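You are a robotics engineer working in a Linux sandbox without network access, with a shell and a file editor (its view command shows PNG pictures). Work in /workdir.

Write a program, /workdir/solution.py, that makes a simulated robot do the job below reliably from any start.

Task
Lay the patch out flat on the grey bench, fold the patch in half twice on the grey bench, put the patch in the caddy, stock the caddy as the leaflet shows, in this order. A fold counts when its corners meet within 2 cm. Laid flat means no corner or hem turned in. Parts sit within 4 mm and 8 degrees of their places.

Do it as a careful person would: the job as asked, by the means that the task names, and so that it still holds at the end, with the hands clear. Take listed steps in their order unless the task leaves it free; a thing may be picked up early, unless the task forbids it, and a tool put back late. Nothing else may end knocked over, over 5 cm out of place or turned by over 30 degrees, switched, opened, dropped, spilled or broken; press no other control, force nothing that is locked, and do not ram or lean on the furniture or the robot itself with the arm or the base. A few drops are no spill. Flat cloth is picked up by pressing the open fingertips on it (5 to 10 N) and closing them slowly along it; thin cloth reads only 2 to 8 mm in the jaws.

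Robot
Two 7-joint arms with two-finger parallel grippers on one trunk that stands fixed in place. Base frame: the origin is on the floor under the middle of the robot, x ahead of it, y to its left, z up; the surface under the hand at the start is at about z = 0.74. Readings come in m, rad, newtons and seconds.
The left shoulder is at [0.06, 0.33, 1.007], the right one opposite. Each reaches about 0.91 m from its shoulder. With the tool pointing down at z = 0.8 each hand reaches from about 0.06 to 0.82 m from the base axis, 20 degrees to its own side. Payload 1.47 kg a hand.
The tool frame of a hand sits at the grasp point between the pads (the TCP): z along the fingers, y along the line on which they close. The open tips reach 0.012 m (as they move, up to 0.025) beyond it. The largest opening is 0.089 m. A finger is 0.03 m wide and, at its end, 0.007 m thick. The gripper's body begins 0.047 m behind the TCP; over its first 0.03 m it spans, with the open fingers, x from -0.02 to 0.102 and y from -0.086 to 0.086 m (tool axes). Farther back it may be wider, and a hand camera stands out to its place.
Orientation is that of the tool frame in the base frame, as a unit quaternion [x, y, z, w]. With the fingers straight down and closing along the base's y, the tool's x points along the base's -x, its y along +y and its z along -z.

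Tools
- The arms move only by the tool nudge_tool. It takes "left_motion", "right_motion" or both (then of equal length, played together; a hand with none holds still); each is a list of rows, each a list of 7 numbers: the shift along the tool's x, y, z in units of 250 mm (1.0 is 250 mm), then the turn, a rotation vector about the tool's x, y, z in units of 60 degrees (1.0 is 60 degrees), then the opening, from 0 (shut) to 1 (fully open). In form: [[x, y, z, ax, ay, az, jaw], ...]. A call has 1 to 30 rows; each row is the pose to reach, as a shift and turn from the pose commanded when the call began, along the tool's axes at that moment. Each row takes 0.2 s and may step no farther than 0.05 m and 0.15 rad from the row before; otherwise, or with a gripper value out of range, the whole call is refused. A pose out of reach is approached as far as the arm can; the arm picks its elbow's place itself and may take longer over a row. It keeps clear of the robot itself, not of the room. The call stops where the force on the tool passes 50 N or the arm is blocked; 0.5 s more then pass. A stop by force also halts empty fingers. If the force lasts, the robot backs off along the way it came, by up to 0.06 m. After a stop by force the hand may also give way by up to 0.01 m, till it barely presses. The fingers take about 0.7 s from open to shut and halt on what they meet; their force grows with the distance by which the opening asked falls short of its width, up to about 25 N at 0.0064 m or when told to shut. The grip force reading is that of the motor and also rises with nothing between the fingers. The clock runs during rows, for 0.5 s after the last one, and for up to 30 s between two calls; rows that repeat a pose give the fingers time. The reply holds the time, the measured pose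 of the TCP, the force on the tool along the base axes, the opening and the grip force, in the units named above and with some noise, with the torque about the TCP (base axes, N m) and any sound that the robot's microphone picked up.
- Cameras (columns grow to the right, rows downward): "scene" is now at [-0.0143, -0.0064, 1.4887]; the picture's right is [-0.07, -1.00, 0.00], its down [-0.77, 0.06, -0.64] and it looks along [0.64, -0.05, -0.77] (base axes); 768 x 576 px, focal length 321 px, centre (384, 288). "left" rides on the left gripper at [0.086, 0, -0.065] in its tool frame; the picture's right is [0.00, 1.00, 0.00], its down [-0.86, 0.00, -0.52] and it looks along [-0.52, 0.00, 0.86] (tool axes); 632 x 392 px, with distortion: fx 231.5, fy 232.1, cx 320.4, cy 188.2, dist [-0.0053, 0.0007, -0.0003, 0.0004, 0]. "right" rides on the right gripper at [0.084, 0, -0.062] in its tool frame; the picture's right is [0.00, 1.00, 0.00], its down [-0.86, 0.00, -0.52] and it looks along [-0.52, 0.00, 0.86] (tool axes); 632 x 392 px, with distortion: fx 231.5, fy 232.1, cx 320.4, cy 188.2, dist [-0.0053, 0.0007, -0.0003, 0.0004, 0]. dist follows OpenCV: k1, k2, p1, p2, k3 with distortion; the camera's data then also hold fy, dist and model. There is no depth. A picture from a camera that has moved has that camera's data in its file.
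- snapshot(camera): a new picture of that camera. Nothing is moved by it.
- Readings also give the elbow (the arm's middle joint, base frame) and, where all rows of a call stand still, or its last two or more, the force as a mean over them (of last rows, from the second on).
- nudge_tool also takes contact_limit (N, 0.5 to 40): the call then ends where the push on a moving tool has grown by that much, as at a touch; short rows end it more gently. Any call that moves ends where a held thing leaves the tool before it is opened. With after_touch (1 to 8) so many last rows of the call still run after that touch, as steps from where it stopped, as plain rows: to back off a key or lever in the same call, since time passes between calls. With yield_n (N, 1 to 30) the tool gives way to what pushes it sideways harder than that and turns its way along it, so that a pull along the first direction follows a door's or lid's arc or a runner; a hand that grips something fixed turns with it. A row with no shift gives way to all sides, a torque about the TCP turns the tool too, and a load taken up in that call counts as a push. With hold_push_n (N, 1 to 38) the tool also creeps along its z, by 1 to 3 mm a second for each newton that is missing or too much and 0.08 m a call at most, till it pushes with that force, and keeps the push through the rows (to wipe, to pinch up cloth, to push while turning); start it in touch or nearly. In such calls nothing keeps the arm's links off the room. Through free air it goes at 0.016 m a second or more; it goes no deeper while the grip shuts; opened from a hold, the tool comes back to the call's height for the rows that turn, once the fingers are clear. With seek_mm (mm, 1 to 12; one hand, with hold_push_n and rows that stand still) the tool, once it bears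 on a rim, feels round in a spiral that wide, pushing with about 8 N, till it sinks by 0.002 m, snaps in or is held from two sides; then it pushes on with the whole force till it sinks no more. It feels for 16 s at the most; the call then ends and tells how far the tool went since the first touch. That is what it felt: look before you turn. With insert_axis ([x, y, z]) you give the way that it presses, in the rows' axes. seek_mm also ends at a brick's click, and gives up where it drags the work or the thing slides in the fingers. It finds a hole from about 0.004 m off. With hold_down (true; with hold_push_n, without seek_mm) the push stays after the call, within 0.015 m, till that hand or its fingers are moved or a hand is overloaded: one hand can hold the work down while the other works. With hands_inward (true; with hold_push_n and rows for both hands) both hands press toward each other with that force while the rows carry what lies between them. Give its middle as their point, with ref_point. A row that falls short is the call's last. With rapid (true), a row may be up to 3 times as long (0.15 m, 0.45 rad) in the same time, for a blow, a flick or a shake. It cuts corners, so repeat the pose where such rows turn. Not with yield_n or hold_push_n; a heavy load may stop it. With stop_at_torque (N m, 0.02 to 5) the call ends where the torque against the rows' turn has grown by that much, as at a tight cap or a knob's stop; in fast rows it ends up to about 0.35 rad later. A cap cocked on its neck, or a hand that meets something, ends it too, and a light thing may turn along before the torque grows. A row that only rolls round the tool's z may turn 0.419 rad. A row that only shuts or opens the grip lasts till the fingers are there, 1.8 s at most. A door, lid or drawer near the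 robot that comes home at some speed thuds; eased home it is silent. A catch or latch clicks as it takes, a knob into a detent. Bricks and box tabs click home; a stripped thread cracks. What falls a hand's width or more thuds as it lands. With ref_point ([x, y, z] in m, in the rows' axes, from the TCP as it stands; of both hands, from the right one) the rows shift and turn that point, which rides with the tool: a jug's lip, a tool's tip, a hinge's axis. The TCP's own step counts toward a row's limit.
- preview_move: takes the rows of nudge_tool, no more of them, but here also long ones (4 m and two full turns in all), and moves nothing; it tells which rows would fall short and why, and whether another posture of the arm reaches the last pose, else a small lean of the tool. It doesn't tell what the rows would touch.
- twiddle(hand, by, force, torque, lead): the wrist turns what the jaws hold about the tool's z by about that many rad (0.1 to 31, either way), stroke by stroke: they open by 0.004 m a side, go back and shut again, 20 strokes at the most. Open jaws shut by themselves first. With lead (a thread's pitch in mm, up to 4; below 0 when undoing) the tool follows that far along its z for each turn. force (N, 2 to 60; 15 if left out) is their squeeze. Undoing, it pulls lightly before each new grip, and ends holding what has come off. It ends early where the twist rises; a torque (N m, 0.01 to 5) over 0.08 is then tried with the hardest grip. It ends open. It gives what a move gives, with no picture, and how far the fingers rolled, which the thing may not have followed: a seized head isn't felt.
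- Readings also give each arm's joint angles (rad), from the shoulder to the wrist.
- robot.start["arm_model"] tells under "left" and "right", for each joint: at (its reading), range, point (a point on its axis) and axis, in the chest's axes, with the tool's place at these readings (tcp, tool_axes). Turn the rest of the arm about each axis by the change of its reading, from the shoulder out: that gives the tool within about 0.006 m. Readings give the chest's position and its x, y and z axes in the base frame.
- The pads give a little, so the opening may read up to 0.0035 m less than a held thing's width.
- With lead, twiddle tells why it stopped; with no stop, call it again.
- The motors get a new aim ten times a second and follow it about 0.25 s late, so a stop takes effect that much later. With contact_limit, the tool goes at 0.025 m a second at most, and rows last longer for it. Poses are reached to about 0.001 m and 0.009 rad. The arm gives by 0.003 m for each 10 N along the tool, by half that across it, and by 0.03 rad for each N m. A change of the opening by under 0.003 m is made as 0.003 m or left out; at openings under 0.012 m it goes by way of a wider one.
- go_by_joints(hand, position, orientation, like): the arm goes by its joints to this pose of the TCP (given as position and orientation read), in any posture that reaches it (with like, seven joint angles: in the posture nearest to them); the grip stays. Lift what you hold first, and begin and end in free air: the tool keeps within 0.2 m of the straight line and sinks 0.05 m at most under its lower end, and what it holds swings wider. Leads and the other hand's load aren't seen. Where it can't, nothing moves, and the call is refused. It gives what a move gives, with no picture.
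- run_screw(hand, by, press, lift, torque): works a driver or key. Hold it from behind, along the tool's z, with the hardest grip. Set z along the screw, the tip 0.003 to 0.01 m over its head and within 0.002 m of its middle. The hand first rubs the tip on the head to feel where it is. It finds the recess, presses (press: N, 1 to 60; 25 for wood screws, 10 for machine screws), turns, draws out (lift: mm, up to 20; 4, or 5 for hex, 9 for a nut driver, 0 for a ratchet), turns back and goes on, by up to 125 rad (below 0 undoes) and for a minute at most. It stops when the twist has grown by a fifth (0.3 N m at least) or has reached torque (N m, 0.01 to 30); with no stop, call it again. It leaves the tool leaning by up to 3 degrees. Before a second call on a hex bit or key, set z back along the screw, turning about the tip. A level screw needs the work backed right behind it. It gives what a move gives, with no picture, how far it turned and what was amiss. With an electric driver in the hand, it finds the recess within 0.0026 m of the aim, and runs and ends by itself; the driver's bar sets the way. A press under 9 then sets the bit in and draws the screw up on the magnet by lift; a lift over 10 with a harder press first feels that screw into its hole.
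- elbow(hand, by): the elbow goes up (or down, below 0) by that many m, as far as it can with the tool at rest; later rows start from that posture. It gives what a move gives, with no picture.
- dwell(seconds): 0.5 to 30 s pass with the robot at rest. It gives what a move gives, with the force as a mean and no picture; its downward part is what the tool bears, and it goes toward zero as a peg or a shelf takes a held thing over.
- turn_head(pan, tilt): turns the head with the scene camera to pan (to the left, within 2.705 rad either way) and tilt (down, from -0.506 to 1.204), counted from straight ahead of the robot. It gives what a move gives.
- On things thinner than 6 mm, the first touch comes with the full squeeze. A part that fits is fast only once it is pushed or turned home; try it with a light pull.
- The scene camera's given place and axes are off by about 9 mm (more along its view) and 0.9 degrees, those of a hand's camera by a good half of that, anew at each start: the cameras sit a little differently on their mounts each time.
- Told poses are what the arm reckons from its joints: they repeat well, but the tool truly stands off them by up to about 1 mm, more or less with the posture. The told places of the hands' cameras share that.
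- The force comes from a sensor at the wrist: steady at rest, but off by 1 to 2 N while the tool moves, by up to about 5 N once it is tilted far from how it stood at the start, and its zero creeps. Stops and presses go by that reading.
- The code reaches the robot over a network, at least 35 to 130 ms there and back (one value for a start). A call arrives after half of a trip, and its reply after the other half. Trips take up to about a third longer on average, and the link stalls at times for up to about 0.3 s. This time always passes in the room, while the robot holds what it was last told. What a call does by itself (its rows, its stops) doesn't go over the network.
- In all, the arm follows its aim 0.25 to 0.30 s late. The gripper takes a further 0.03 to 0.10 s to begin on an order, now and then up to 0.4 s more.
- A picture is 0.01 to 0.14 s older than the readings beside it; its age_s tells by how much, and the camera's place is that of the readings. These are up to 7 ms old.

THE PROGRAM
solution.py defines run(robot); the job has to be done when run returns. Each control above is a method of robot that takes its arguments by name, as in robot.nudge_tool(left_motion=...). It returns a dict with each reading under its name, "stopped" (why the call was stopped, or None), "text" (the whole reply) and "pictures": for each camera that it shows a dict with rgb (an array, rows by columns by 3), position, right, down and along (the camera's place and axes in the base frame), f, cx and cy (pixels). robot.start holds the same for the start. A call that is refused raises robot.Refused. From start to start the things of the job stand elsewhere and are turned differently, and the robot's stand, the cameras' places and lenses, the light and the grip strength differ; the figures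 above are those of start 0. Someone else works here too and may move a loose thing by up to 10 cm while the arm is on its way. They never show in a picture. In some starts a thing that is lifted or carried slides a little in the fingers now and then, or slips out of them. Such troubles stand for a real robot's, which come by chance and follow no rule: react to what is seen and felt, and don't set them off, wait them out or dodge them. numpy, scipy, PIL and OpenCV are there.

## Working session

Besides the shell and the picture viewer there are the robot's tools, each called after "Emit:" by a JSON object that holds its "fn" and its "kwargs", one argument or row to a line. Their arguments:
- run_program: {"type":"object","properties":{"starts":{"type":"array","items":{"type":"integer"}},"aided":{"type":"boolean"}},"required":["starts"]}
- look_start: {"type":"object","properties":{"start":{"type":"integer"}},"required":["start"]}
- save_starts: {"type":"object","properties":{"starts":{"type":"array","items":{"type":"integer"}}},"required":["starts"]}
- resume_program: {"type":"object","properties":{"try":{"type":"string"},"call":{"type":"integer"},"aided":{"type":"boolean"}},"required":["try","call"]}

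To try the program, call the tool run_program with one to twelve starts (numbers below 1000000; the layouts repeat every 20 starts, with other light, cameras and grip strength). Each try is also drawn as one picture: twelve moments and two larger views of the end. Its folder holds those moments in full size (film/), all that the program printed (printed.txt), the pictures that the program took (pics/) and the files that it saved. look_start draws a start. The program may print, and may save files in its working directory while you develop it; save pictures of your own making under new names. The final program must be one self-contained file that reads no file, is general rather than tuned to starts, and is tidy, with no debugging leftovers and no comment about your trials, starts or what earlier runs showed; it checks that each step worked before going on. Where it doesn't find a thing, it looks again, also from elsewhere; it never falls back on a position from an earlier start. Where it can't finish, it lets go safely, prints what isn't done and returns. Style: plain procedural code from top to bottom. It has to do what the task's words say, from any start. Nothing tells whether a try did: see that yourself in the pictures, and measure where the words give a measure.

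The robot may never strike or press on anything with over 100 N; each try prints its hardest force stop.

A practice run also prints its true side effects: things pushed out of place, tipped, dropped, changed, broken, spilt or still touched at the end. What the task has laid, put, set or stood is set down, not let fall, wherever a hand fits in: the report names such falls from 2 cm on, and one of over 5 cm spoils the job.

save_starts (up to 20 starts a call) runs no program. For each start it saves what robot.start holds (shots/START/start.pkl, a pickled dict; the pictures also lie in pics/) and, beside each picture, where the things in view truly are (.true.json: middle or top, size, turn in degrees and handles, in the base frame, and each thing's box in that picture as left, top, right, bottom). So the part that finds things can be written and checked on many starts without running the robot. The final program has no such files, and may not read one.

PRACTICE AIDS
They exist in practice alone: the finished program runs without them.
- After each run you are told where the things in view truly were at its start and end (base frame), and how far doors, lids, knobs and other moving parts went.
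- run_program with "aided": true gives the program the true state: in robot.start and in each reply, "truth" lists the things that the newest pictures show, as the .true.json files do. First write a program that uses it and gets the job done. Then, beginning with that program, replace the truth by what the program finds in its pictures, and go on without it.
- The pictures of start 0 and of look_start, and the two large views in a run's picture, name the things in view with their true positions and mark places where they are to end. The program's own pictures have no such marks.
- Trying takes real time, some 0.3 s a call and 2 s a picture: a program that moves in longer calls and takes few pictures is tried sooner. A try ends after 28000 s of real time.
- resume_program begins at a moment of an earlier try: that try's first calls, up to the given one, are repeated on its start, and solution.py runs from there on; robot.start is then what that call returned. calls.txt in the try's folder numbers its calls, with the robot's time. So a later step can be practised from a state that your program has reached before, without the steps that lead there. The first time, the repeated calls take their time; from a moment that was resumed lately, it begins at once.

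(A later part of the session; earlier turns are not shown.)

```bash
cd /workdir && cat dev/cloth.py dev/dbg.py dev/exp4.py; cat dev/km.py
```

```text
SIDE = 0.30
PITCH = 0.001


def greenness(rgb):
    """Colour of each pixel against the bench's grey: log of green over red and of green over blue."""
    logs = np.log(cv2.GaussianBlur(rgb, (0, 0), 0.7).astype(np.float32) + 4)
    a, b = logs[..., 1] - logs[..., 0], logs[..., 1] - logs[..., 2]
    grey = (np.abs(a) < 0.3) & (np.abs(b) < 0.3) & (rgb[..., 1] > 65)
    return a - np.median(a[grey]), b - np.median(b[grey])


def cloth_pixels(rgb):
    a, b = greenness(rgb)
    green = ndimage.binary_opening((a > 0.03) & (a + b > 0.26) & (b > 0.1) & (rgb[..., 1] > 18), iterations=1)
    labels, count = ndimage.label(green)
    if not count:
        return green
    blob = labels == 1 + np.argmax(np.bincount(labels.ravel())[1:])
    return ndimage.binary_fill_holes(blob | ndimage.binary_closing(blob, iterations=3))


def hidden_pixels(cam):
    """The rim of a hand camera's picture and the part that the open fingers cover."""
    hidden = np.ones(cam["rgb"].shape[:2], np.uint8)
    clear = [(3, 3), (628, 3), (628, 330), (520, 330), (440, 222), (385, 222), (385, 335), (255, 335), (255, 222),
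             (200, 222), (120, 330), (3, 330)]
    return cv2.fillPoly(hidden, [np.array(clear)], 0).astype(bool)


def outline_of(cam, z):
    """The patch's outline on the level z, anticlockwise, and whether the picture shows all of it."""
    pixels = cloth_pixels(cam["rgb"])
    if pixels.sum() < 400:
        return None, False
    origin = cam["position"][:2] - 0.55
    plan = plan_view(cam, origin, (1100, 1100), PITCH, z, cv2.GaussianBlur(pixels.astype(np.float32), (0, 0), 0.7)) > 0.5
    contours = cv2.findContours(plan.astype(np.uint8), cv2.RETR_EXTERNAL, cv2.CHAIN_APPROX_NONE)[0]
    if not contours:
        return None, False
    outline = origin + PITCH * max(contours, key=cv2.contourArea)[:, 0, ::-1]
    if cv2.contourArea(outline.astype(np.float32), True) < 0:
        outline = outline[::-1]
    return outline, not (pixels & hidden_pixels(cam)).any()


def area_of(outline):
    return cv2.contourArea(outline.astype(np.float32))


def middle_of(outline):
    m = cv2.moments((outline * 1000).astype(np.float32))
    return np.array([m["m10"], m["m01"]]) / m["m00"] / 1000


def inside(outline, xy):
    """How far a point lies inside the outline (below 0: outside)."""
    return cv2.pointPolygonTest(outline.astype(np.float32), (float(xy[0]), float(xy[1])), True)


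def see_patch(robot, near, label, height=0.46):
    """Looks down on the patch with the left hand, again from elsewhere till all of it is in view."""
    near = np.array(near, float)
    for attempt in range(4):
        cam = look(robot, "left", pose(near - [0.095, 0], state["bench_z"] + height - 0.093, 0, JAW_MAX, (22, 0)))
        keep(label, cam)
        outline, whole = outline_of(cam, state["bench_z"] + 0.003)
        if whole:
            return outline
        if outline is not None:
            near = (outline.min(0) + outline.max(0)) / 2 - [0.02, 0]
        height = min(height + 0.05, 0.56)
    return outline


def pinch(robot, grasps, force=7):
    """Pinches the cloth with one hand or both; grasps holds each hand's place, heading and opening."""
    move(robot, {hand: [tips_at(hand, xy, height, heading, jaw, level=True) for height in (0.16, 0.09)]
                 for hand, (xy, heading, jaw) in grasps.items()})
    move(robot, {hand: [tips_at(hand, xy, height, heading, jaw, level=True) for height in (0.02, 0.006)]
                 for hand, (xy, heading, jaw) in grasps.items()}, step=0.025)
    rows = {}
    for hand, (_, _, jaw) in grasps.items():
        p = measured(hand)
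        rows[hand] = [p] + [changed(p, jaw=jaw * max(1 - k / 8, 0), heading=p[3] + 0.3 * (k % 2)) for k in range(1, 11)]
    move(robot, rows, hold_push_n=force)
    for hand in grasps: keep('pinch', snapshot(robot, hand))
    move(robot, {hand: [changed(measured(hand), z=measured(hand)[2] + 0.03)] for hand in grasps})
    return all(holds(hand) for hand in grasps)


def holds(hand):
    return state["reading"][hand + "_gripper_width"] > 0.0008


def let_go(robot, hands):
    move(robot, {hand: [changed(measured(hand), jaw=0.05)] for hand in hands})
    move(robot, {hand: [changed(measured(hand), z=state["bench_z"] + 0.2)] for hand in hands})


def park_right(robot):
    move(robot, {"right": [pose([state["front"] + 0.1, state["right_limit"] - 0.25], 1.02, 45, 0.06)]})


def hang_and_trail(robot, outline):
    """Lifts the patch by its most outstanding point and trails it down on the bench."""
    middle = middle_of(outline)
    tip = outline[np.argmax(np.linalg.norm(outline - middle, axis=1) + 0.3 * (outline[:, 1] - middle[1]))]
    near_tip = outline[np.abs(np.linalg.norm(outline - tip, axis=1) - 0.05) < 0.004].mean(0)
    out = unit(bearing(tip - near_tip))
    xy = tip - 0.035 * out
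    heading = azimuth("left", xy) + wrap(bearing(out) - azimuth("left", xy), 180)
    if not pinch(robot, {"left": (xy, heading, 0.07)}):
        return let_go(robot, ["left"])
    start, way = np.array([state["front"] + 0.07, state["right_limit"] + 0.06]), unit(52)
    move(robot, {"left": [tips_at("left", middle, 0.25, heading, 0), tips_at("left", middle, 0.46, heading, 0),
                          tips_at("left", start, 0.46, heading, 0)]})
    move(robot, {"left": [tips_at("left", start + way * ahead, height, heading, 0)
                          for ahead, height in ((-0.01, 0.42), (0.04, 0.35), (0.25, 0.15), (0.42, 0.012))]}, step=0.035)
    let_go(robot, ["left"])


def vertices_of(outline):
    hull = cv2.convexHull(outline.astype(np.float32))
    points = cv2.approxPolyDP(hull, 0.009, True)[:, 0].astype(float)
    return points if cv2.contourArea(points.astype(np.float32), True) > 0 else points[::-1]


def corner_angle(outline, vertex, reach=0.06):
    """The angle that the outline makes at a vertex, between points so far from it."""
    k = np.argmin(np.linalg.norm(outline - vertex, axis=1))
    arms = []
    for ring in (np.roll(outline, -k, 0), np.roll(outline, -k - 1, 0)[::-1]):
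        far = np.linalg.norm(ring - vertex, axis=1)
        arms.append(ring[np.argmax(far > reach)] - ring[np.argmax(far > 0.2 * reach)])
    return abs(wrap(bearing(arms[0]) - bearing(arms[1])))


def grasp_near(outline, vertex, along, inward, jaw):
    """Where to pinch so as to hold an edge by its end."""
    foot = vertex + 0.022 * along
    depths = np.arange(-0.01, 0.1, 0.002)
    on = depths[[inside(outline, foot + d * inward) > 0 for d in depths]]
    if not len(on):
        return foot
    return foot + inward * min(on[0] + jaw / 2 + 0.008, (on[0] + on[-1]) / 2)


def best_edge(outline, jaw=0.056):
    """The edge of the outline that is most like a whole hem, among those that both hands reach."""
    points, best = vertices_of(outline), None
    for k in range(len(points)):
        for skip in (1, 2):
            a, b = points[k], points[(k + skip) % len(points)]
            length, along = np.linalg.norm(b - a), unit(bearing(b - a))
            inward = np.array([-along[1], along[0]])
            if not 0.17 < length < 0.38:
                continue
            bulge = -np.min((outline - a) @ inward)
            ends = [(grasp_near(outline, a, along, inward, jaw), corner_angle(outline, a)),
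                    (grasp_near(outline, b, -along, inward, jaw), corner_angle(outline, b))]
            unlike = abs(length - SIDE) / 0.02 + sum(abs(angle - 90) / 15 for _, angle in ends) + bulge / 0.008
            for (right, right_angle), (left, left_angle) in (ends, ends[::-1]):
                heading = bearing(left - right)
                lean = np.hypot(*tips_at("right", right, 0.16, heading, jaw, level=True)[4:6])
                if not 10 < heading < 140 or abs(heading - azimuth("left", left)) > 160 or lean > 36:
                    continue
                cost = unlike + lean / 12 + abs(heading - 90) / 60
                log('  edge', np.round(right,3), np.round(left,3), 'len %.3f'%length, round(right_angle), round(left_angle), 'bulge %.3f'%bulge, 'lean', lean.round(), 'cost %.1f'%cost, 'unlike %.1f'%unlike)
                if best is None or cost < best["cost"]:
                    best = dict(cost=cost, hem=unlike < 4, right=right, left=left, heading=heading, jaw=jaw,
                                length=length, outward=-inward, overhang_right=right_angle > left_angle)
    return best


def both_at(right_xy, span, height, heading=90.0, jaw=0.0, lean=(0.0, 0.0)):
    """Poses for two hands that hold an edge of that span between them."""
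    return {"right": tips_at("right", right_xy, height, heading, jaw, lean),
            "left": tips_at("left", right_xy + span * unit(heading), height, heading, jaw, lean)}


def carry(robot, stations, step=0.045):
    return move(robot, {hand: [s[hand] for s in stations] for hand in ("left", "right")}, step=step)


def lay_by_edge(robot, edge):
    """Lifts the patch by two ends of an edge and draws it down on the bench."""
    heading, jaw = edge["heading"], edge["jaw"]
    if not pinch(robot, {hand: (edge[hand], heading, jaw) for hand in ("left", "right")}):
        return let_go(robot, ["left", "right"])
    span, front = np.linalg.norm(edge["left"] - edge["right"]), state["front"]
    spare = 0 if edge["hem"] else np.clip(0.42 - edge["length"], 0, 0.12) * (0.8 if edge["overhang_right"] else 0.2)
    y = state["right_limit"] + 0.022 + spare
    towards = edge["hem"] and edge["outward"] @ unit(heading + 90) > 0
    way, x = (-1, front + 0.385) if towards else (1, front + 0.03)
    drop = SIDE - jaw
    over = edge["right"] - 0.1 * edge["outward"]
    carry(robot, [both_at(over, span, 0.2, heading), both_at(np.array([x - way * -0.04, y]), span, drop + 0.07),
                  both_at(np.array([x, y]), span, drop + 0.05)])
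    keep('hang', snapshot(robot, 'scene'))
    carry(robot, [both_at(np.array([x + way * ahead, y]), span, height)
                  for ahead, height in ((0, drop + 0.05), (0.03, drop), (0.16, 0.5 * drop), (drop + 0.04, 0.03), (drop + 0.055, 0.008))], step=0.035)
    keep('laid', snapshot(robot, 'scene'))
    if edge["hem"]:
        rows = {}
        for hand in ("left", "right"):
            p = measured(hand)
            rows[hand] = [p] + [changed(p, jaw=(jaw + 0.01) * k / 8, xy=p[:2] + [way * (jaw + 0.01) * k / 16, 0]) for k in range(1, 9)]
            rows[hand] += rows[hand][-1:] * 2
        move(robot, rows, hold_push_n=4)
        for hand in rows: keep('open', snapshot(robot, hand))
        move(robot, {hand: [changed(measured(hand), z=state["bench_z"] + 0.2)] for hand in rows})
    else:
        let_go(robot, ["left", "right"])


def box_of(outline):
    """Corners (anticlockwise) of the smallest rectangle round the outline."""
    box = cv2.boxPoints(cv2.minAreaRect((outline * 1000).astype(np.float32))).astype(float) / 1000
    return box if cv2.contourArea(box.astype(np.float32), True) > 0 else box[::-1]


def lies_flat(outline):
    box = box_of(outline)
    gaps = [-inside(outline, corner) for corner in box]
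    sides = np.linalg.norm(box - np.roll(box, 1, 0), axis=1)
    log('flat?', 'area %.4f'%area_of(outline), np.round(sides,3), np.round(gaps,3))
    return area_of(outline) > 0.94 * SIDE ** 2 and max(gaps) < 0.018


def lay_flat(robot, near):
    work = np.array([state["front"] + 0.2, state["right_limit"] + 0.19])
    outline = see_patch(robot, near, 'heap')
    for attempt in range(5):
        if lies_flat(outline):
            return outline
        edge = best_edge(outline) if area_of(outline) > 0.3 * SIDE ** 2 and attempt else None
        if edge is None:
            hang_and_trail(robot, outline)
        else:
            lay_by_edge(robot, edge)
            park_right(robot)
        outline = see_patch(robot, work, 'state')
    return outline if lies_flat(outline) else None

import time, pickle, os
_T0=time.time()
def log(*a):
    with open('log.txt','a') as f: print(*a,file=f)
def trace(hands):
    r=state['reading']
    extra=[l for l in r['text'].split('\n') if not l.startswith(('left_','right_','chest','head','clock')) and 'joints allow' not in l]
    log('%6.1f (%5.0f)'%(r['clock'],time.time()-_T0), r['stopped'] or '', *[f"{h[0]} {np.round(measured(h)[:3],4).tolist()} {np.round(measured(h)[3:6]).tolist()} F{r[h+'_force']} w{r[h+'_gripper_width']} g{r[h+'_grip_force']} q{np.round(r[h+'_joint angles'],1).tolist()}" for h in hands], *extra)
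def truth(name='patch'):
    for t in state.get('truth') or []:
        if t['name']==name: return t
_N=[0]
def keep(label,cam):
    t=truth()
    _N[0]+=1
    log('PIC',_N[0],label,t and (t['own_corners'],t['lies_open'],t['top_z']))
    pickle.dump({'cam':cam,'truth':state.get('truth'),'label':label},open('k%03d_%s.pkl'%(_N[0],label),'wb'))
def begin(robot):
    state['reading']=robot.start
    state['truth']=robot.start.get('truth')
    for h in ('left','right'):
        r=robot.start
        sign = -1 if h == "left" else 1
        q=r[h+'_joint angles']
        state['pose'][h]=pose(r[h+'_position'],0,azimuth(h,r[h+'_position'])-sign*np.degrees(q[6]), 0.0 if r[h+'_grip_force']>10 else r[h+'_gripper_width'])
        state['pose'][h]=measured(h)

def calibrate_left(robot):
    cams=[]
    for xy,z,heading,lean in [((0.32,0.28),1.10,-20,30),((0.50,0.30),1.04,-80,30),((0.45,0.10),1.05,-150,15),((0.32,-0.05),1.0,-30,35),((0.40,0.0),1.07,60,10),((0.45,0.12),0.98,0,40)]:
        cams.append(look(robot,'left',pose(xy,z,heading,JAW_MAX,lean*unit(heading))))
        keep('calL',cams[-1])
    state['mount']['left']=mount_error(cams)

def run(robot):
    begin(robot)
    b=truth('grey bench')['top']; state['front']=b[0]-0.355
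    c=truth()['centre'][:2]
    state['right_limit']=max(t['centre'][1] for t in state['truth'] if 'tilt' in t and t['name']!='leaflet')+0.06
    state['right_limit']=max(state['right_limit'],b[1]+0.12)
    settle_posture(robot,'right',pose([0.33,-0.42],1.05,20,JAW_MAX))
    settle_posture(robot,'left',pose([0.35,0.25],1.08,0,JAW_MAX))
    calibrate_left(robot)
    outline=lay_flat(robot,c)
    print('flat',outline is not None, truth()['lies_open'], state['reading']['clock'])
import sys,glob,pickle,re,numpy as np,cv2,os
sys.path.insert(0,'/workdir/dev')
from core import project
# usage: km.py out cols scale [crop=l,t,r,b] files...
out,cols,sc=sys.argv[1],int(sys.argv[2]),float(sys.argv[3]); fs=sys.argv[4:]
crop=(0,0,632,392)
if fs[0].startswith('crop='): crop=tuple(map(int,fs[0][5:].split(',')));fs=fs[1:]
w,h=int((crop[2]-crop[0])*sc),int((crop[3]-crop[1])*sc)
W=np.zeros((((len(fs)+cols-1)//cols)*h,cols*w,3),np.uint8)
for i,f in enumerate(fs):
    d=pickle.load(open(f,'rb'));cam=d['cam'];im=cam['rgb'].copy()
    off=np.array([68,40]) if im.shape[0]==576 else np.array([0,0])
    im=im[off[1]:off[1]+392,off[0]:off[0]+632][crop[1]:crop[3],crop[0]:crop[2]]
    im=cv2.resize(im,(w,h),interpolation=cv2.INTER_CUBIC if sc>1 else cv2.INTER_AREA)
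    txt=re.search(r'start(\d+)',f).group(1)+' '+os.path.basename(f)[1:-4]
    for t in d['truth'] or []:
        if t['name']=='patch':
            txt+=' %.2f'%t['lies_open']
            for k,uv in enumerate((project(cam,t['own_corners'])-off-crop[:2])*sc):
                if np.abs(uv).max()<5000:
                    cv2.circle(im,tuple(int(v) for v in uv),2,(255,0,0),-1);cv2.putText(im,str(k),(int(uv[0])+3,int(uv[1])-3),0,0.4,(255,255,0),1)
    cv2.putText(im,txt,(3,12),0,0.45,(0,0,0),3);cv2.putText(im,txt,(3,12),0,0.45,(255,255,0),1)
    W[(i//cols)*h:(i//cols+1)*h,(i%cols)*w:(i%cols+1)*w]=im
cv2.imwrite(out,W[...,::-1])
```

Emit:
{"fn": "run_program", "kwargs": {
  "starts": [0,1,2,3,4,5,6,7],
  "aided": true
}}

```text
start 0: the program ran to its end; ended at 177 s after 93 calls; force stops 0; side effects: none; picture: runs/008_start0/film.png
truly, at the start (base frame, m): patch middle [0.494, 0.177, 0.756], its own corners [[0.485, 0.185, 0.741], [0.413, 0.145, 0.766], [0.468, 0.237, 0.756], [0.613, 0.271, 0.742]], 25% lying open; grey bench top [0.675, -0.05, 0.74], turned -90.0 degrees; caddy top [0.493, -0.38, 0.746], turned -90.0 degrees; eyelet tin middle [0.5, -0.199, 0.76], turned 160.0 degrees; needle case middle [0.546, 0.004, 0.771], turned 176.0 degrees; twine spool middle [0.394, -0.042, 0.768], turned -51.0 degrees; beeswax block middle [0.393, 0.045, 0.761], turned 118.0 degrees; pole splint middle [0.388, -0.172, 0.773], turned -68.0 degrees; seam sealer bottle middle [0.526, -0.126, 0.775], turned -56.0 degrees; patch tape roll middle [0.643, -0.086, 0.755], turned -87.0 degrees; caddy middle [0.525, -0.38, 0.762], turned -90.0 degrees
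truly, at the end (base frame, m): patch middle [0.549, 0.259, 0.745], its own corners [[0.673, 0.095, 0.747], [0.695, 0.414, 0.741], [0.399, 0.423, 0.741], [0.428, 0.094, 0.741]], 79% lying open; grey bench top [0.675, -0.05, 0.74], turned -90.0 degrees; caddy top [0.493, -0.38, 0.746], turned -90.0 degrees; eyelet tin middle [0.5, -0.199, 0.76], turned 160.0 degrees; needle case middle [0.546, 0.004, 0.771], turned 176.0 degrees; twine spool middle [0.394, -0.042, 0.768], turned -51.0 degrees; beeswax block middle [0.393, 0.045, 0.761], turned 118.0 degrees; pole splint middle [0.388, -0.172, 0.773], turned -68.0 degrees; seam sealer bottle middle [0.526, -0.126, 0.775], turned -56.0 degrees; patch tape roll middle [0.643, -0.086, 0.755], turned -87.0 degrees; caddy middle [0.525, -0.38, 0.762], turned -90.0 degrees
flat False 0.79 176.5

start 1: the program ran to its end; ended at 167 s after 87 calls; force stops 0; side effects: none; picture: runs/008_start1/film.png
truly, at the start (base frame, m): patch middle [0.472, 0.204, 0.758], its own corners [[0.459, 0.22, 0.741], [0.395, 0.153, 0.761], [0.431, 0.243, 0.76], [0.558, 0.289, 0.741]], 24% lying open; grey bench top [0.625, -0.1, 0.74], turned -90.0 degrees; caddy top [0.443, -0.43, 0.746], turned -90.0 degrees; eyelet tin middle [0.288, -0.298, 0.76], turned -111.0 degrees; needle case middle [0.478, -0.045, 0.771], turned 81.0 degrees; twine spool middle [0.316, -0.188, 0.768], turned 140.0 degrees; beeswax block middle [0.519, -0.195, 0.761], turned -178.0 degrees; pole splint middle [0.464, -0.13, 0.773], turned -53.0 degrees; seam sealer bottle middle [0.651, -0.198, 0.775], turned -32.0 degrees; patch tape roll middle [0.427, -0.191, 0.755], turned -143.0 degrees; caddy middle [0.475, -0.43, 0.762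], turned -90.0 degrees; leaflet middle [0.804, -0.177, 0.873], turned -85.0 degrees
truly, at the end (base frame, m): patch middle [0.49, 0.195, 0.745], its own corners [[0.557, 0.045, 0.746], [0.39, 0.058, 0.741], [0.343, 0.356, 0.741], [0.59, 0.33, 0.755]], 77% lying open; grey bench top [0.625, -0.1, 0.74], turned -90.0 degrees; caddy top [0.443, -0.43, 0.746], turned -90.0 degrees; eyelet tin middle [0.288, -0.298, 0.76], turned -111.0 degrees; needle case middle [0.478, -0.045, 0.771], turned 81.0 degrees; twine spool middle [0.316, -0.188, 0.768], turned 140.0 degrees; beeswax block middle [0.519, -0.195, 0.761], turned -178.0 degrees; pole splint middle [0.464, -0.13, 0.773], turned -53.0 degrees; seam sealer bottle middle [0.651, -0.198, 0.775], turned -32.0 degrees; patch tape roll middle [0.427, -0.191, 0.755], turned -143.0 degrees; caddy middle [0.475, -0.43, 0.762], turned -90.0 degrees
flat False 0.77 167.0

start 2: the program ran to its end; ended at 175 s after 93 calls; force stops 0; side effects: none; picture: runs/008_start2/film.png
truly, at the start (base frame, m): patch middle [0.409, 0.188, 0.759], its own corners [[0.412, 0.188, 0.741], [0.367, 0.093, 0.781], [0.359, 0.221, 0.793], [0.435, 0.34, 0.741]], 24% lying open; grey bench top [0.625, -0.15, 0.74], turned -90.0 degrees; caddy top [0.443, -0.48, 0.746], turned -90.0 degrees; eyelet tin middle [0.328, -0.207, 0.76], turned -159.0 degrees; needle case middle [0.495, -0.084, 0.771], turned -53.0 degrees; twine spool middle [0.558, -0.226, 0.768], turned -32.0 degrees; beeswax block middle [0.48, -0.22, 0.761], turned 9.0 degrees; pole splint middle [0.462, -0.304, 0.773], turned -68.0 degrees; seam sealer bottle middle [0.567, -0.276, 0.775], turned -97.0 degrees; patch tape roll middle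 [0.65, -0.252, 0.755], turned -7.0 degrees; caddy middle [0.475, -0.48, 0.762], turned -90.0 degrees; leaflet middle [0.807, -0.241, 0.873], turned -85.0 degrees
truly, at the end (base frame, m): patch middle [0.499, 0.138, 0.743], its own corners [[0.348, 0.301, 0.752], [0.355, -0.028, 0.748], [0.649, -0.025, 0.741], [0.633, 0.31, 0.741]], 93% lying open; grey bench top [0.625, -0.15, 0.74], turned -90.0 degrees; caddy top [0.443, -0.48, 0.746], turned -90.0 degrees; eyelet tin middle [0.328, -0.207, 0.76], turned -159.0 degrees; needle case middle [0.495, -0.084, 0.771], turned -53.0 degrees; twine spool middle [0.558, -0.226, 0.768], turned -32.0 degrees; beeswax block middle [0.48, -0.22, 0.761], turned 9.0 degrees; pole splint middle [0.462, -0.304, 0.773], turned -68.0 degrees; seam sealer bottle middle [0.567, -0.276, 0.775], turned -97.0 degrees; patch tape roll middle [0.65, -0.252, 0.755], turned -7.0 degrees; caddy middle [0.475, -0.48, 0.762], turned -90.0 degrees
flat True 0.93 175.1

start 3: the program ran to its end; ended at 184 s after 89 calls; force stops 0; side effects: none; picture: runs/008_start3/film.png
truly, at the start (base frame, m): patch middle [0.492, 0.155, 0.759], its own corners [[0.48, 0.151, 0.741], [0.395, 0.117, 0.764], [0.461, 0.209, 0.764], [0.607, 0.175, 0.751]], 24% lying open; grey bench top [0.675, -0.15, 0.74], turned -90.0 degrees; caddy top [0.493, -0.48, 0.746], turned -90.0 degrees; eyelet tin middle [0.601, -0.311, 0.76], turned 18.0 degrees; needle case middle [0.576, -0.253, 0.771], turned -139.0 degrees; twine spool middle [0.338, -0.366, 0.768], turned -49.0 degrees; beeswax block middle [0.352, -0.269, 0.761], turned 2.0 degrees; pole splint middle [0.417, -0.242, 0.773], turned -124.0 degrees; seam sealer bottle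 middle [0.605, -0.166, 0.775], turned -92.0 degrees; patch tape roll middle [0.505, -0.233, 0.755], turned -34.0 degrees; caddy middle [0.525, -0.48, 0.762], turned -90.0 degrees; leaflet middle [0.835, -0.435, 0.873], turned -103.0 degrees
truly, at the end (base frame, m): patch middle [0.639, 0.184, 0.752], its own corners [[0.668, 0.261, 0.753], [0.643, -0.019, 0.741], [0.65, 0.271, 0.746], [0.602, 0.302, 0.742]], 23% lying open; grey bench top [0.675, -0.15, 0.74], turned -90.0 degrees; caddy top [0.493, -0.48, 0.746], turned -90.0 degrees; eyelet tin middle [0.601, -0.311, 0.76], turned 18.0 degrees; needle case middle [0.576, -0.253, 0.771], turned -139.0 degrees; twine spool middle [0.338, -0.366, 0.768], turned -49.0 degrees; beeswax block middle [0.352, -0.269, 0.761], turned 2.0 degrees; pole splint middle [0.417, -0.242, 0.773], turned -124.0 degrees; seam sealer bottle middle [0.605, -0.166, 0.775], turned -92.0 degrees; patch tape roll middle [0.505, -0.233, 0.755], turned -34.0 degrees; caddy middle [0.525, -0.48, 0.762], turned -90.0 degrees
flat False 0.23 183.9

start 4: the program ran to its end; ended at 183 s after 97 calls; force stops 0; side effects: none; picture: runs/008_start4/film.png
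truly, at the start (base frame, m): patch middle [0.528, 0.185, 0.758], its own corners [[0.528, 0.189, 0.741], [0.459, 0.133, 0.754], [0.498, 0.233, 0.784], [0.603, 0.302, 0.741]], 23% lying open; grey bench top [0.625, -0.05, 0.74], turned -90.0 degrees; caddy top [0.443, -0.38, 0.746], turned -90.0 degrees; eyelet tin middle [0.691, -0.098, 0.76], turned 45.0 degrees; needle case middle [0.619, -0.052, 0.771], turned -26.0 degrees; twine spool middle [0.584, 0.004, 0.768], turned -85.0 degrees; beeswax block middle [0.433, -0.172, 0.761], turned 9.0 degrees; pole splint middle [0.511, -0.221, 0.773], turned -88.0 degrees; seam sealer bottle middle [0.305, -0.095, 0.775], turned -106.0 degrees; patch tape roll middle [0.631, -0.184, 0.755], turned 83.0 degrees; caddy middle [0.475, -0.38, 0.762], turned -90.0 degrees
truly, at the end (base frame, m): patch middle [0.58, 0.228, 0.749], its own corners [[0.414, 0.219, 0.757], [0.648, 0.067, 0.741], [0.547, 0.328, 0.747], [0.623, 0.384, 0.741]], 44% lying open; grey bench top [0.625, -0.05, 0.74], turned -90.0 degrees; caddy top [0.443, -0.38, 0.746], turned -90.0 degrees; eyelet tin middle [0.691, -0.098, 0.76], turned 45.0 degrees; needle case middle [0.619, -0.052, 0.771], turned -26.0 degrees; twine spool middle [0.584, 0.004, 0.768], turned -85.0 degrees; beeswax block middle [0.433, -0.172, 0.761], turned 9.0 degrees; pole splint middle [0.511, -0.221, 0.773], turned -88.0 degrees; seam sealer bottle middle [0.305, -0.095, 0.775], turned -106.0 degrees; patch tape roll middle [0.631, -0.184, 0.755], turned 83.0 degrees; caddy middle [0.475, -0.38, 0.762], turned -90.0 degrees
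flat False 0.44 182.7

start 5: the program ran to its end; ended at 174 s after 93 calls; force stops 0; side effects: none; picture: runs/008_start5/film.png
truly, at the start (base frame, m): patch middle [0.474, 0.249, 0.758], its own corners [[0.485, 0.244, 0.741], [0.433, 0.161, 0.766], [0.427, 0.28, 0.783], [0.509, 0.396, 0.741]], 24% lying open; grey bench top [0.575, -0.05, 0.74], turned -90.0 degrees; caddy top [0.393, -0.38, 0.746], turned -90.0 degrees; eyelet tin middle [0.485, -0.13, 0.76], turned -136.0 degrees; needle case middle [0.415, -0.004, 0.771], turned -67.0 degrees; twine spool middle [0.328, -0.158, 0.768], turned -150.0 degrees; beeswax block middle [0.412, -0.133, 0.761], turned 103.0 degrees; pole splint middle [0.433, -0.189, 0.773], turned -63.0 degrees; seam sealer bottle middle [0.323, -0.024, 0.775], turned 53.0 degrees; patch tape roll middle [0.485, -0.016, 0.755], turned 147.0 degrees; caddy middle [0.425, -0.38, 0.762], turned -90.0 degrees; leaflet middle [0.747, -0.183, 0.873], turned -95.0 degrees
truly, at the end (base frame, m): patch middle [0.457, 0.229, 0.745], its own corners [[0.588, 0.071, 0.741], [0.288, 0.09, 0.755], [0.318, 0.403, 0.741], [0.596, 0.358, 0.741]], 84% lying open; grey bench top [0.575, -0.05, 0.74], turned -90.0 degrees; caddy top [0.393, -0.38, 0.746], turned -90.0 degrees; eyelet tin middle [0.485, -0.13, 0.76], turned -136.0 degrees; needle case middle [0.415, -0.004, 0.771], turned -67.0 degrees; twine spool middle [0.328, -0.158, 0.768], turned -150.0 degrees; beeswax block middle [0.412, -0.133, 0.761], turned 103.0 degrees; pole splint middle [0.433, -0.189, 0.773], turned -63.0 degrees; seam sealer bottle middle [0.323, -0.024, 0.775], turned 53.0 degrees; patch tape roll middle [0.485, -0.016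, 0.755], turned 147.0 degrees; caddy middle [0.425, -0.38, 0.762], turned -90.0 degrees
flat False 0.84 174.2

start 6: the program ran to its end; ended at 173 s after 87 calls; force stops 0; side effects: none; picture: runs/008_start6/film.png
truly, at the start (base frame, m): patch middle [0.402, 0.377, 0.758], its own corners [[0.411, 0.371, 0.741], [0.358, 0.282, 0.761], [0.35, 0.399, 0.791], [0.475, 0.485, 0.741]], 24% lying open; grey bench top [0.575, 0.05, 0.74], turned -90.0 degrees; caddy top [0.393, -0.28, 0.746], turned -90.0 degrees; eyelet tin middle [0.24, -0.136, 0.76], turned 0.0 degrees; needle case middle [0.37, -0.034, 0.771], turned 168.0 degrees; twine spool middle [0.42, -0.054, 0.768], turned -62.0 degrees; beeswax block middle [0.535, -0.014, 0.761], turned -37.0 degrees; pole splint middle [0.313, -0.109, 0.773], turned -93.0 degrees; seam sealer bottle middle [0.26, -0.08, 0.775], turned 42.0 degrees; patch tape roll middle [0.352, 0.079, 0.755], turned 28.0 degrees; caddy middle [0.425, -0.28, 0.762], turned -90.0 degrees; leaflet middle [0.796, -0.137, 0.873], turned -84.0 degrees
truly, at the end (base frame, m): patch middle [0.504, 0.388, 0.749], its own corners [[0.526, 0.266, 0.742], [0.338, 0.272, 0.745], [0.498, 0.307, 0.746], [0.546, 0.547, 0.741]], 35% lying open; grey bench top [0.575, 0.05, 0.74], turned -90.0 degrees; caddy top [0.393, -0.28, 0.746], turned -90.0 degrees; eyelet tin middle [0.24, -0.136, 0.76], turned 0.0 degrees; needle case middle [0.37, -0.034, 0.771], turned 168.0 degrees; twine spool middle [0.42, -0.054, 0.768], turned -62.0 degrees; beeswax block middle [0.535, -0.014, 0.761], turned -37.0 degrees; pole splint middle [0.313, -0.109, 0.773], turned -93.0 degrees; seam sealer bottle middle [0.26, -0.08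, 0.775], turned 42.0 degrees; patch tape roll middle [0.352, 0.079, 0.755], turned 28.0 degrees; caddy middle [0.425, -0.28, 0.762], turned -90.0 degrees
flat False 0.35 172.6

start 7: the program ran to its end; ended at 145 s after 76 calls; force stops 0; side effects: none; picture: runs/008_start7/film.png
truly, at the start (base frame, m): patch middle [0.401, 0.213, 0.762], its own corners [[0.393, 0.223, 0.741], [0.321, 0.15, 0.772], [0.363, 0.206, 0.804], [0.527, 0.302, 0.742]], 23% lying open; grey bench top [0.575, -0.05, 0.74], turned -90.0 degrees; caddy top [0.393, -0.38, 0.746], turned -90.0 degrees; eyelet tin middle [0.521, -0.182, 0.76], turned 57.0 degrees; needle case middle [0.413, -0.069, 0.771], turned -149.0 degrees; twine spool middle [0.338, -0.131, 0.768], turned 158.0 degrees; beeswax block middle [0.289, 0.02, 0.761], turned 22.0 degrees; pole splint middle [0.343, -0.209, 0.773], turned -75.0 degrees; seam sealer bottle middle [0.46, -0.141, 0.775], turned 117.0 degrees; patch tape roll middle [0.49, -0.049, 0.755], turned -45.0 degrees; caddy middle [0.425, -0.38, 0.762], turned -90.0 degrees; leaflet middle [0.778, -0.34, 0.873], turned -86.0 degrees
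truly, at the end (base frame, m): patch middle [0.434, 0.241, 0.743], its own corners [[0.58, 0.082, 0.741], [0.318, 0.091, 0.741], [0.332, 0.406, 0.741], [0.604, 0.382, 0.742]], 85% lying open; grey bench top [0.575, -0.05, 0.74], turned -90.0 degrees; caddy top [0.393, -0.38, 0.746], turned -90.0 degrees; eyelet tin middle [0.521, -0.182, 0.76], turned 57.0 degrees; needle case middle [0.413, -0.069, 0.771], turned -149.0 degrees; twine spool middle [0.338, -0.131, 0.768], turned 158.0 degrees; beeswax block middle [0.289, 0.02, 0.761], turned 22.0 degrees; pole splint middle [0.343, -0.209, 0.773], turned -75.0 degrees; seam sealer bottle middle [0.46, -0.141, 0.775], turned 117.0 degrees; patch tape roll middle [0.49, -0.049, 0.755], turned -45.0 degrees; caddy middle [0.425, -0.38, 0.762], turned -90.0 degrees
flat True 0.85 145.3
```

```bash
cd /workdir && ls runs/008_start0 && python3 dev/km.py /tmp/m.png 6 0.75 crop=120,0,520,330 $(for s in 0 1 2 3 4 5 6 7; do ls runs/008_start$s/k*heap.pkl runs/008_start$s/k*state.pkl | awk '{a[NR]=$0} END{for(i=1;i<=6;i++) print (i<=NR?a[i]:a[NR])}'; done) && grep -h 'flat?' runs/008_start*/log.txt
```

```text
calls.txt
film
film.png
k001_calL.pkl
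k002_calL.pkl
k003_calL.pkl
k004_calL.pkl
k005_calL.pkl
k006_calL.pkl
k007_heap.pkl
k008_pinch.pkl
k009_state.pkl
k010_pinch.pkl
k011_pinch.pkl
k012_hang.pkl
k013_laid.pkl
k014_state.pkl
k015_pinch.pkl
k016_pinch.pkl
k017_hang.pkl
k018_laid.pkl
k019_open.pkl
k020_open.pkl
k021_state.pkl
k022_pinch.pkl
k023_pinch.pkl
k024_hang.pkl
k025_laid.pkl
k026_open.pkl
k027_open.pkl
k028_state.pkl
k029_pinch.pkl
k030_pinch.pkl
k031_hang.pkl
k032_laid.pkl
k033_open.pkl
k034_open.pkl
k035_state.pkl
log.txt
pics
printed.txt
solution.py
flat? area 0.0248 [0.232 0.161 0.232 0.161] [0.038 0.031 0.015 0.078]
flat? area 0.0442 [0.411 0.166 0.411 0.166] [0.065 0.047 0.028 0.095]
flat? area 0.0540 [0.304 0.301 0.304 0.301] [0.024 0.027 0.166 0.014]
flat? area 0.0607 [0.298 0.326 0.298 0.326] [0.005 0.039 0.162 0.021]
flat? area 0.0611 [0.315 0.298 0.315 0.298] [0.012 0.009 0.025 0.119]
flat? area 0.0819 [0.329 0.292 0.329 0.292] [0.024 0.014 0.008 0.009]
flat? area 0.0241 [0.218 0.169 0.218 0.169] [0.04  0.028 0.011 0.075]
flat? area 0.0409 [0.39 0.19 0.39 0.19] [0.111 0.031 0.003 0.12 ]
flat? area 0.0623 [0.274 0.273 0.274 0.273] [0.06  0.008 0.005 0.013]
flat? area 0.0642 [0.285 0.266 0.285 0.266] [0.055 0.026 0.012 0.01 ]
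flat? area 0.0645 [0.291 0.268 0.291 0.268] [0.051 0.017 0.015 0.014]
flat? area 0.0797 [0.311 0.288 0.311 0.288] [0.043 0.022 0.007 0.007]
flat? area 0.0242 [0.155 0.244 0.155 0.244] [0.083 0.044 0.015 0.022]
flat? area 0.0426 [0.399 0.167 0.399 0.167] [0.071 0.035 0.017 0.115]
flat? area 0.0539 [0.271 0.32  0.271 0.32 ] [0.018 0.024 0.146 0.006]
flat? area 0.0792 [0.328 0.294 0.328 0.294] [0.029 0.004 0.025 0.032]
flat? area 0.0738 [0.263 0.33  0.263 0.33 ] [0.046 0.017 0.007 0.017]
flat? area 0.0953 [0.3   0.335 0.3   0.335] [0.005 0.011 0.007 0.011]
flat? area 0.0234 [0.235 0.152 0.235 0.152] [0.038 0.039 0.005 0.062]
flat? area 0.0388 [0.371 0.159 0.371 0.159] [0.07  0.014 0.007 0.087]
flat? area 0.0408 [0.232 0.304 0.232 0.304] [0.027 0.016 0.154 0.009]
flat? area 0.0306 [0.214 0.301 0.214 0.301] [0.009 0.169 0.018 0.008]
flat? area 0.0292 [0.168 0.344 0.168 0.344] [0.009 0.002 0.119 0.075]
flat? area 0.0211 [0.336 0.105 0.336 0.105] [0.033 0.059 0.05  0.008]
flat? area 0.0220 [0.209 0.168 0.209 0.168] [0.037 0.046 0.085 0.015]
flat? area 0.0320 [0.342 0.141 0.342 0.141] [0.029 0.014 0.023 0.064]
flat? area 0.0425 [0.343 0.216 0.343 0.216] [0.078 0.007 0.03  0.114]
flat? area 0.0409 [0.335 0.208 0.335 0.208] [0.07  0.015 0.028 0.106]
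flat? area 0.0422 [0.333 0.217 0.333 0.217] [0.07  0.011 0.025 0.11 ]
flat? area 0.0456 [0.3   0.261 0.3   0.261] [0.013 0.053 0.159 0.018]
flat? area 0.0232 [0.157 0.236 0.157 0.236] [0.087 0.042 0.019 0.023]
flat? area 0.0395 [0.391 0.153 0.391 0.153] [0.066 0.037 0.004 0.09 ]
flat? area 0.0526 [0.277 0.31  0.277 0.31 ] [0.006 0.021 0.17  0.006]
flat? area 0.0865 [0.302 0.311 0.302 0.311] [0.004 0.026 0.007 0.007]
flat? area 0.0922 [0.314 0.327 0.314 0.327] [0.025 0.009 0.027 0.007]
flat? area 0.0870 [0.32  0.304 0.32  0.304] [0.01  0.009 0.029 0.007]
flat? area 0.0239 [0.194 0.196 0.194 0.196] [0.05  0.018 0.07  0.004]
flat? area 0.0351 [0.38  0.148 0.38  0.148] [0.048 0.03  0.008 0.108]
flat? area 0.0468 [0.215 0.395 0.215 0.395] [0.131 0.139 0.019 0.008]
flat? area 0.0465 [0.294 0.287 0.294 0.287] [0.031 0.005 0.173 0.01 ]
flat? area 0.0468 [0.298 0.282 0.298 0.282] [0.026 0.001 0.173 0.006]
flat? area 0.0352 [0.359 0.191 0.359 0.191] [0.017 0.113 0.121 0.01 ]
flat? area 0.0218 [0.246 0.146 0.246 0.146] [0.049 0.032 0.02  0.076]
flat? area 0.0437 [0.385 0.172 0.385 0.172] [0.053 0.047 0.032 0.096]
flat? area 0.0506 [0.23  0.338 0.23  0.338] [0.031 0.029 0.113 0.012]
flat? area 0.0976 [0.312 0.33  0.312 0.33 ] [0.021 0.008 0.004 0.007]
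flat? area 0.0864 [0.316 0.295 0.316 0.295] [0.008 0.013 0.008 0.003]
```

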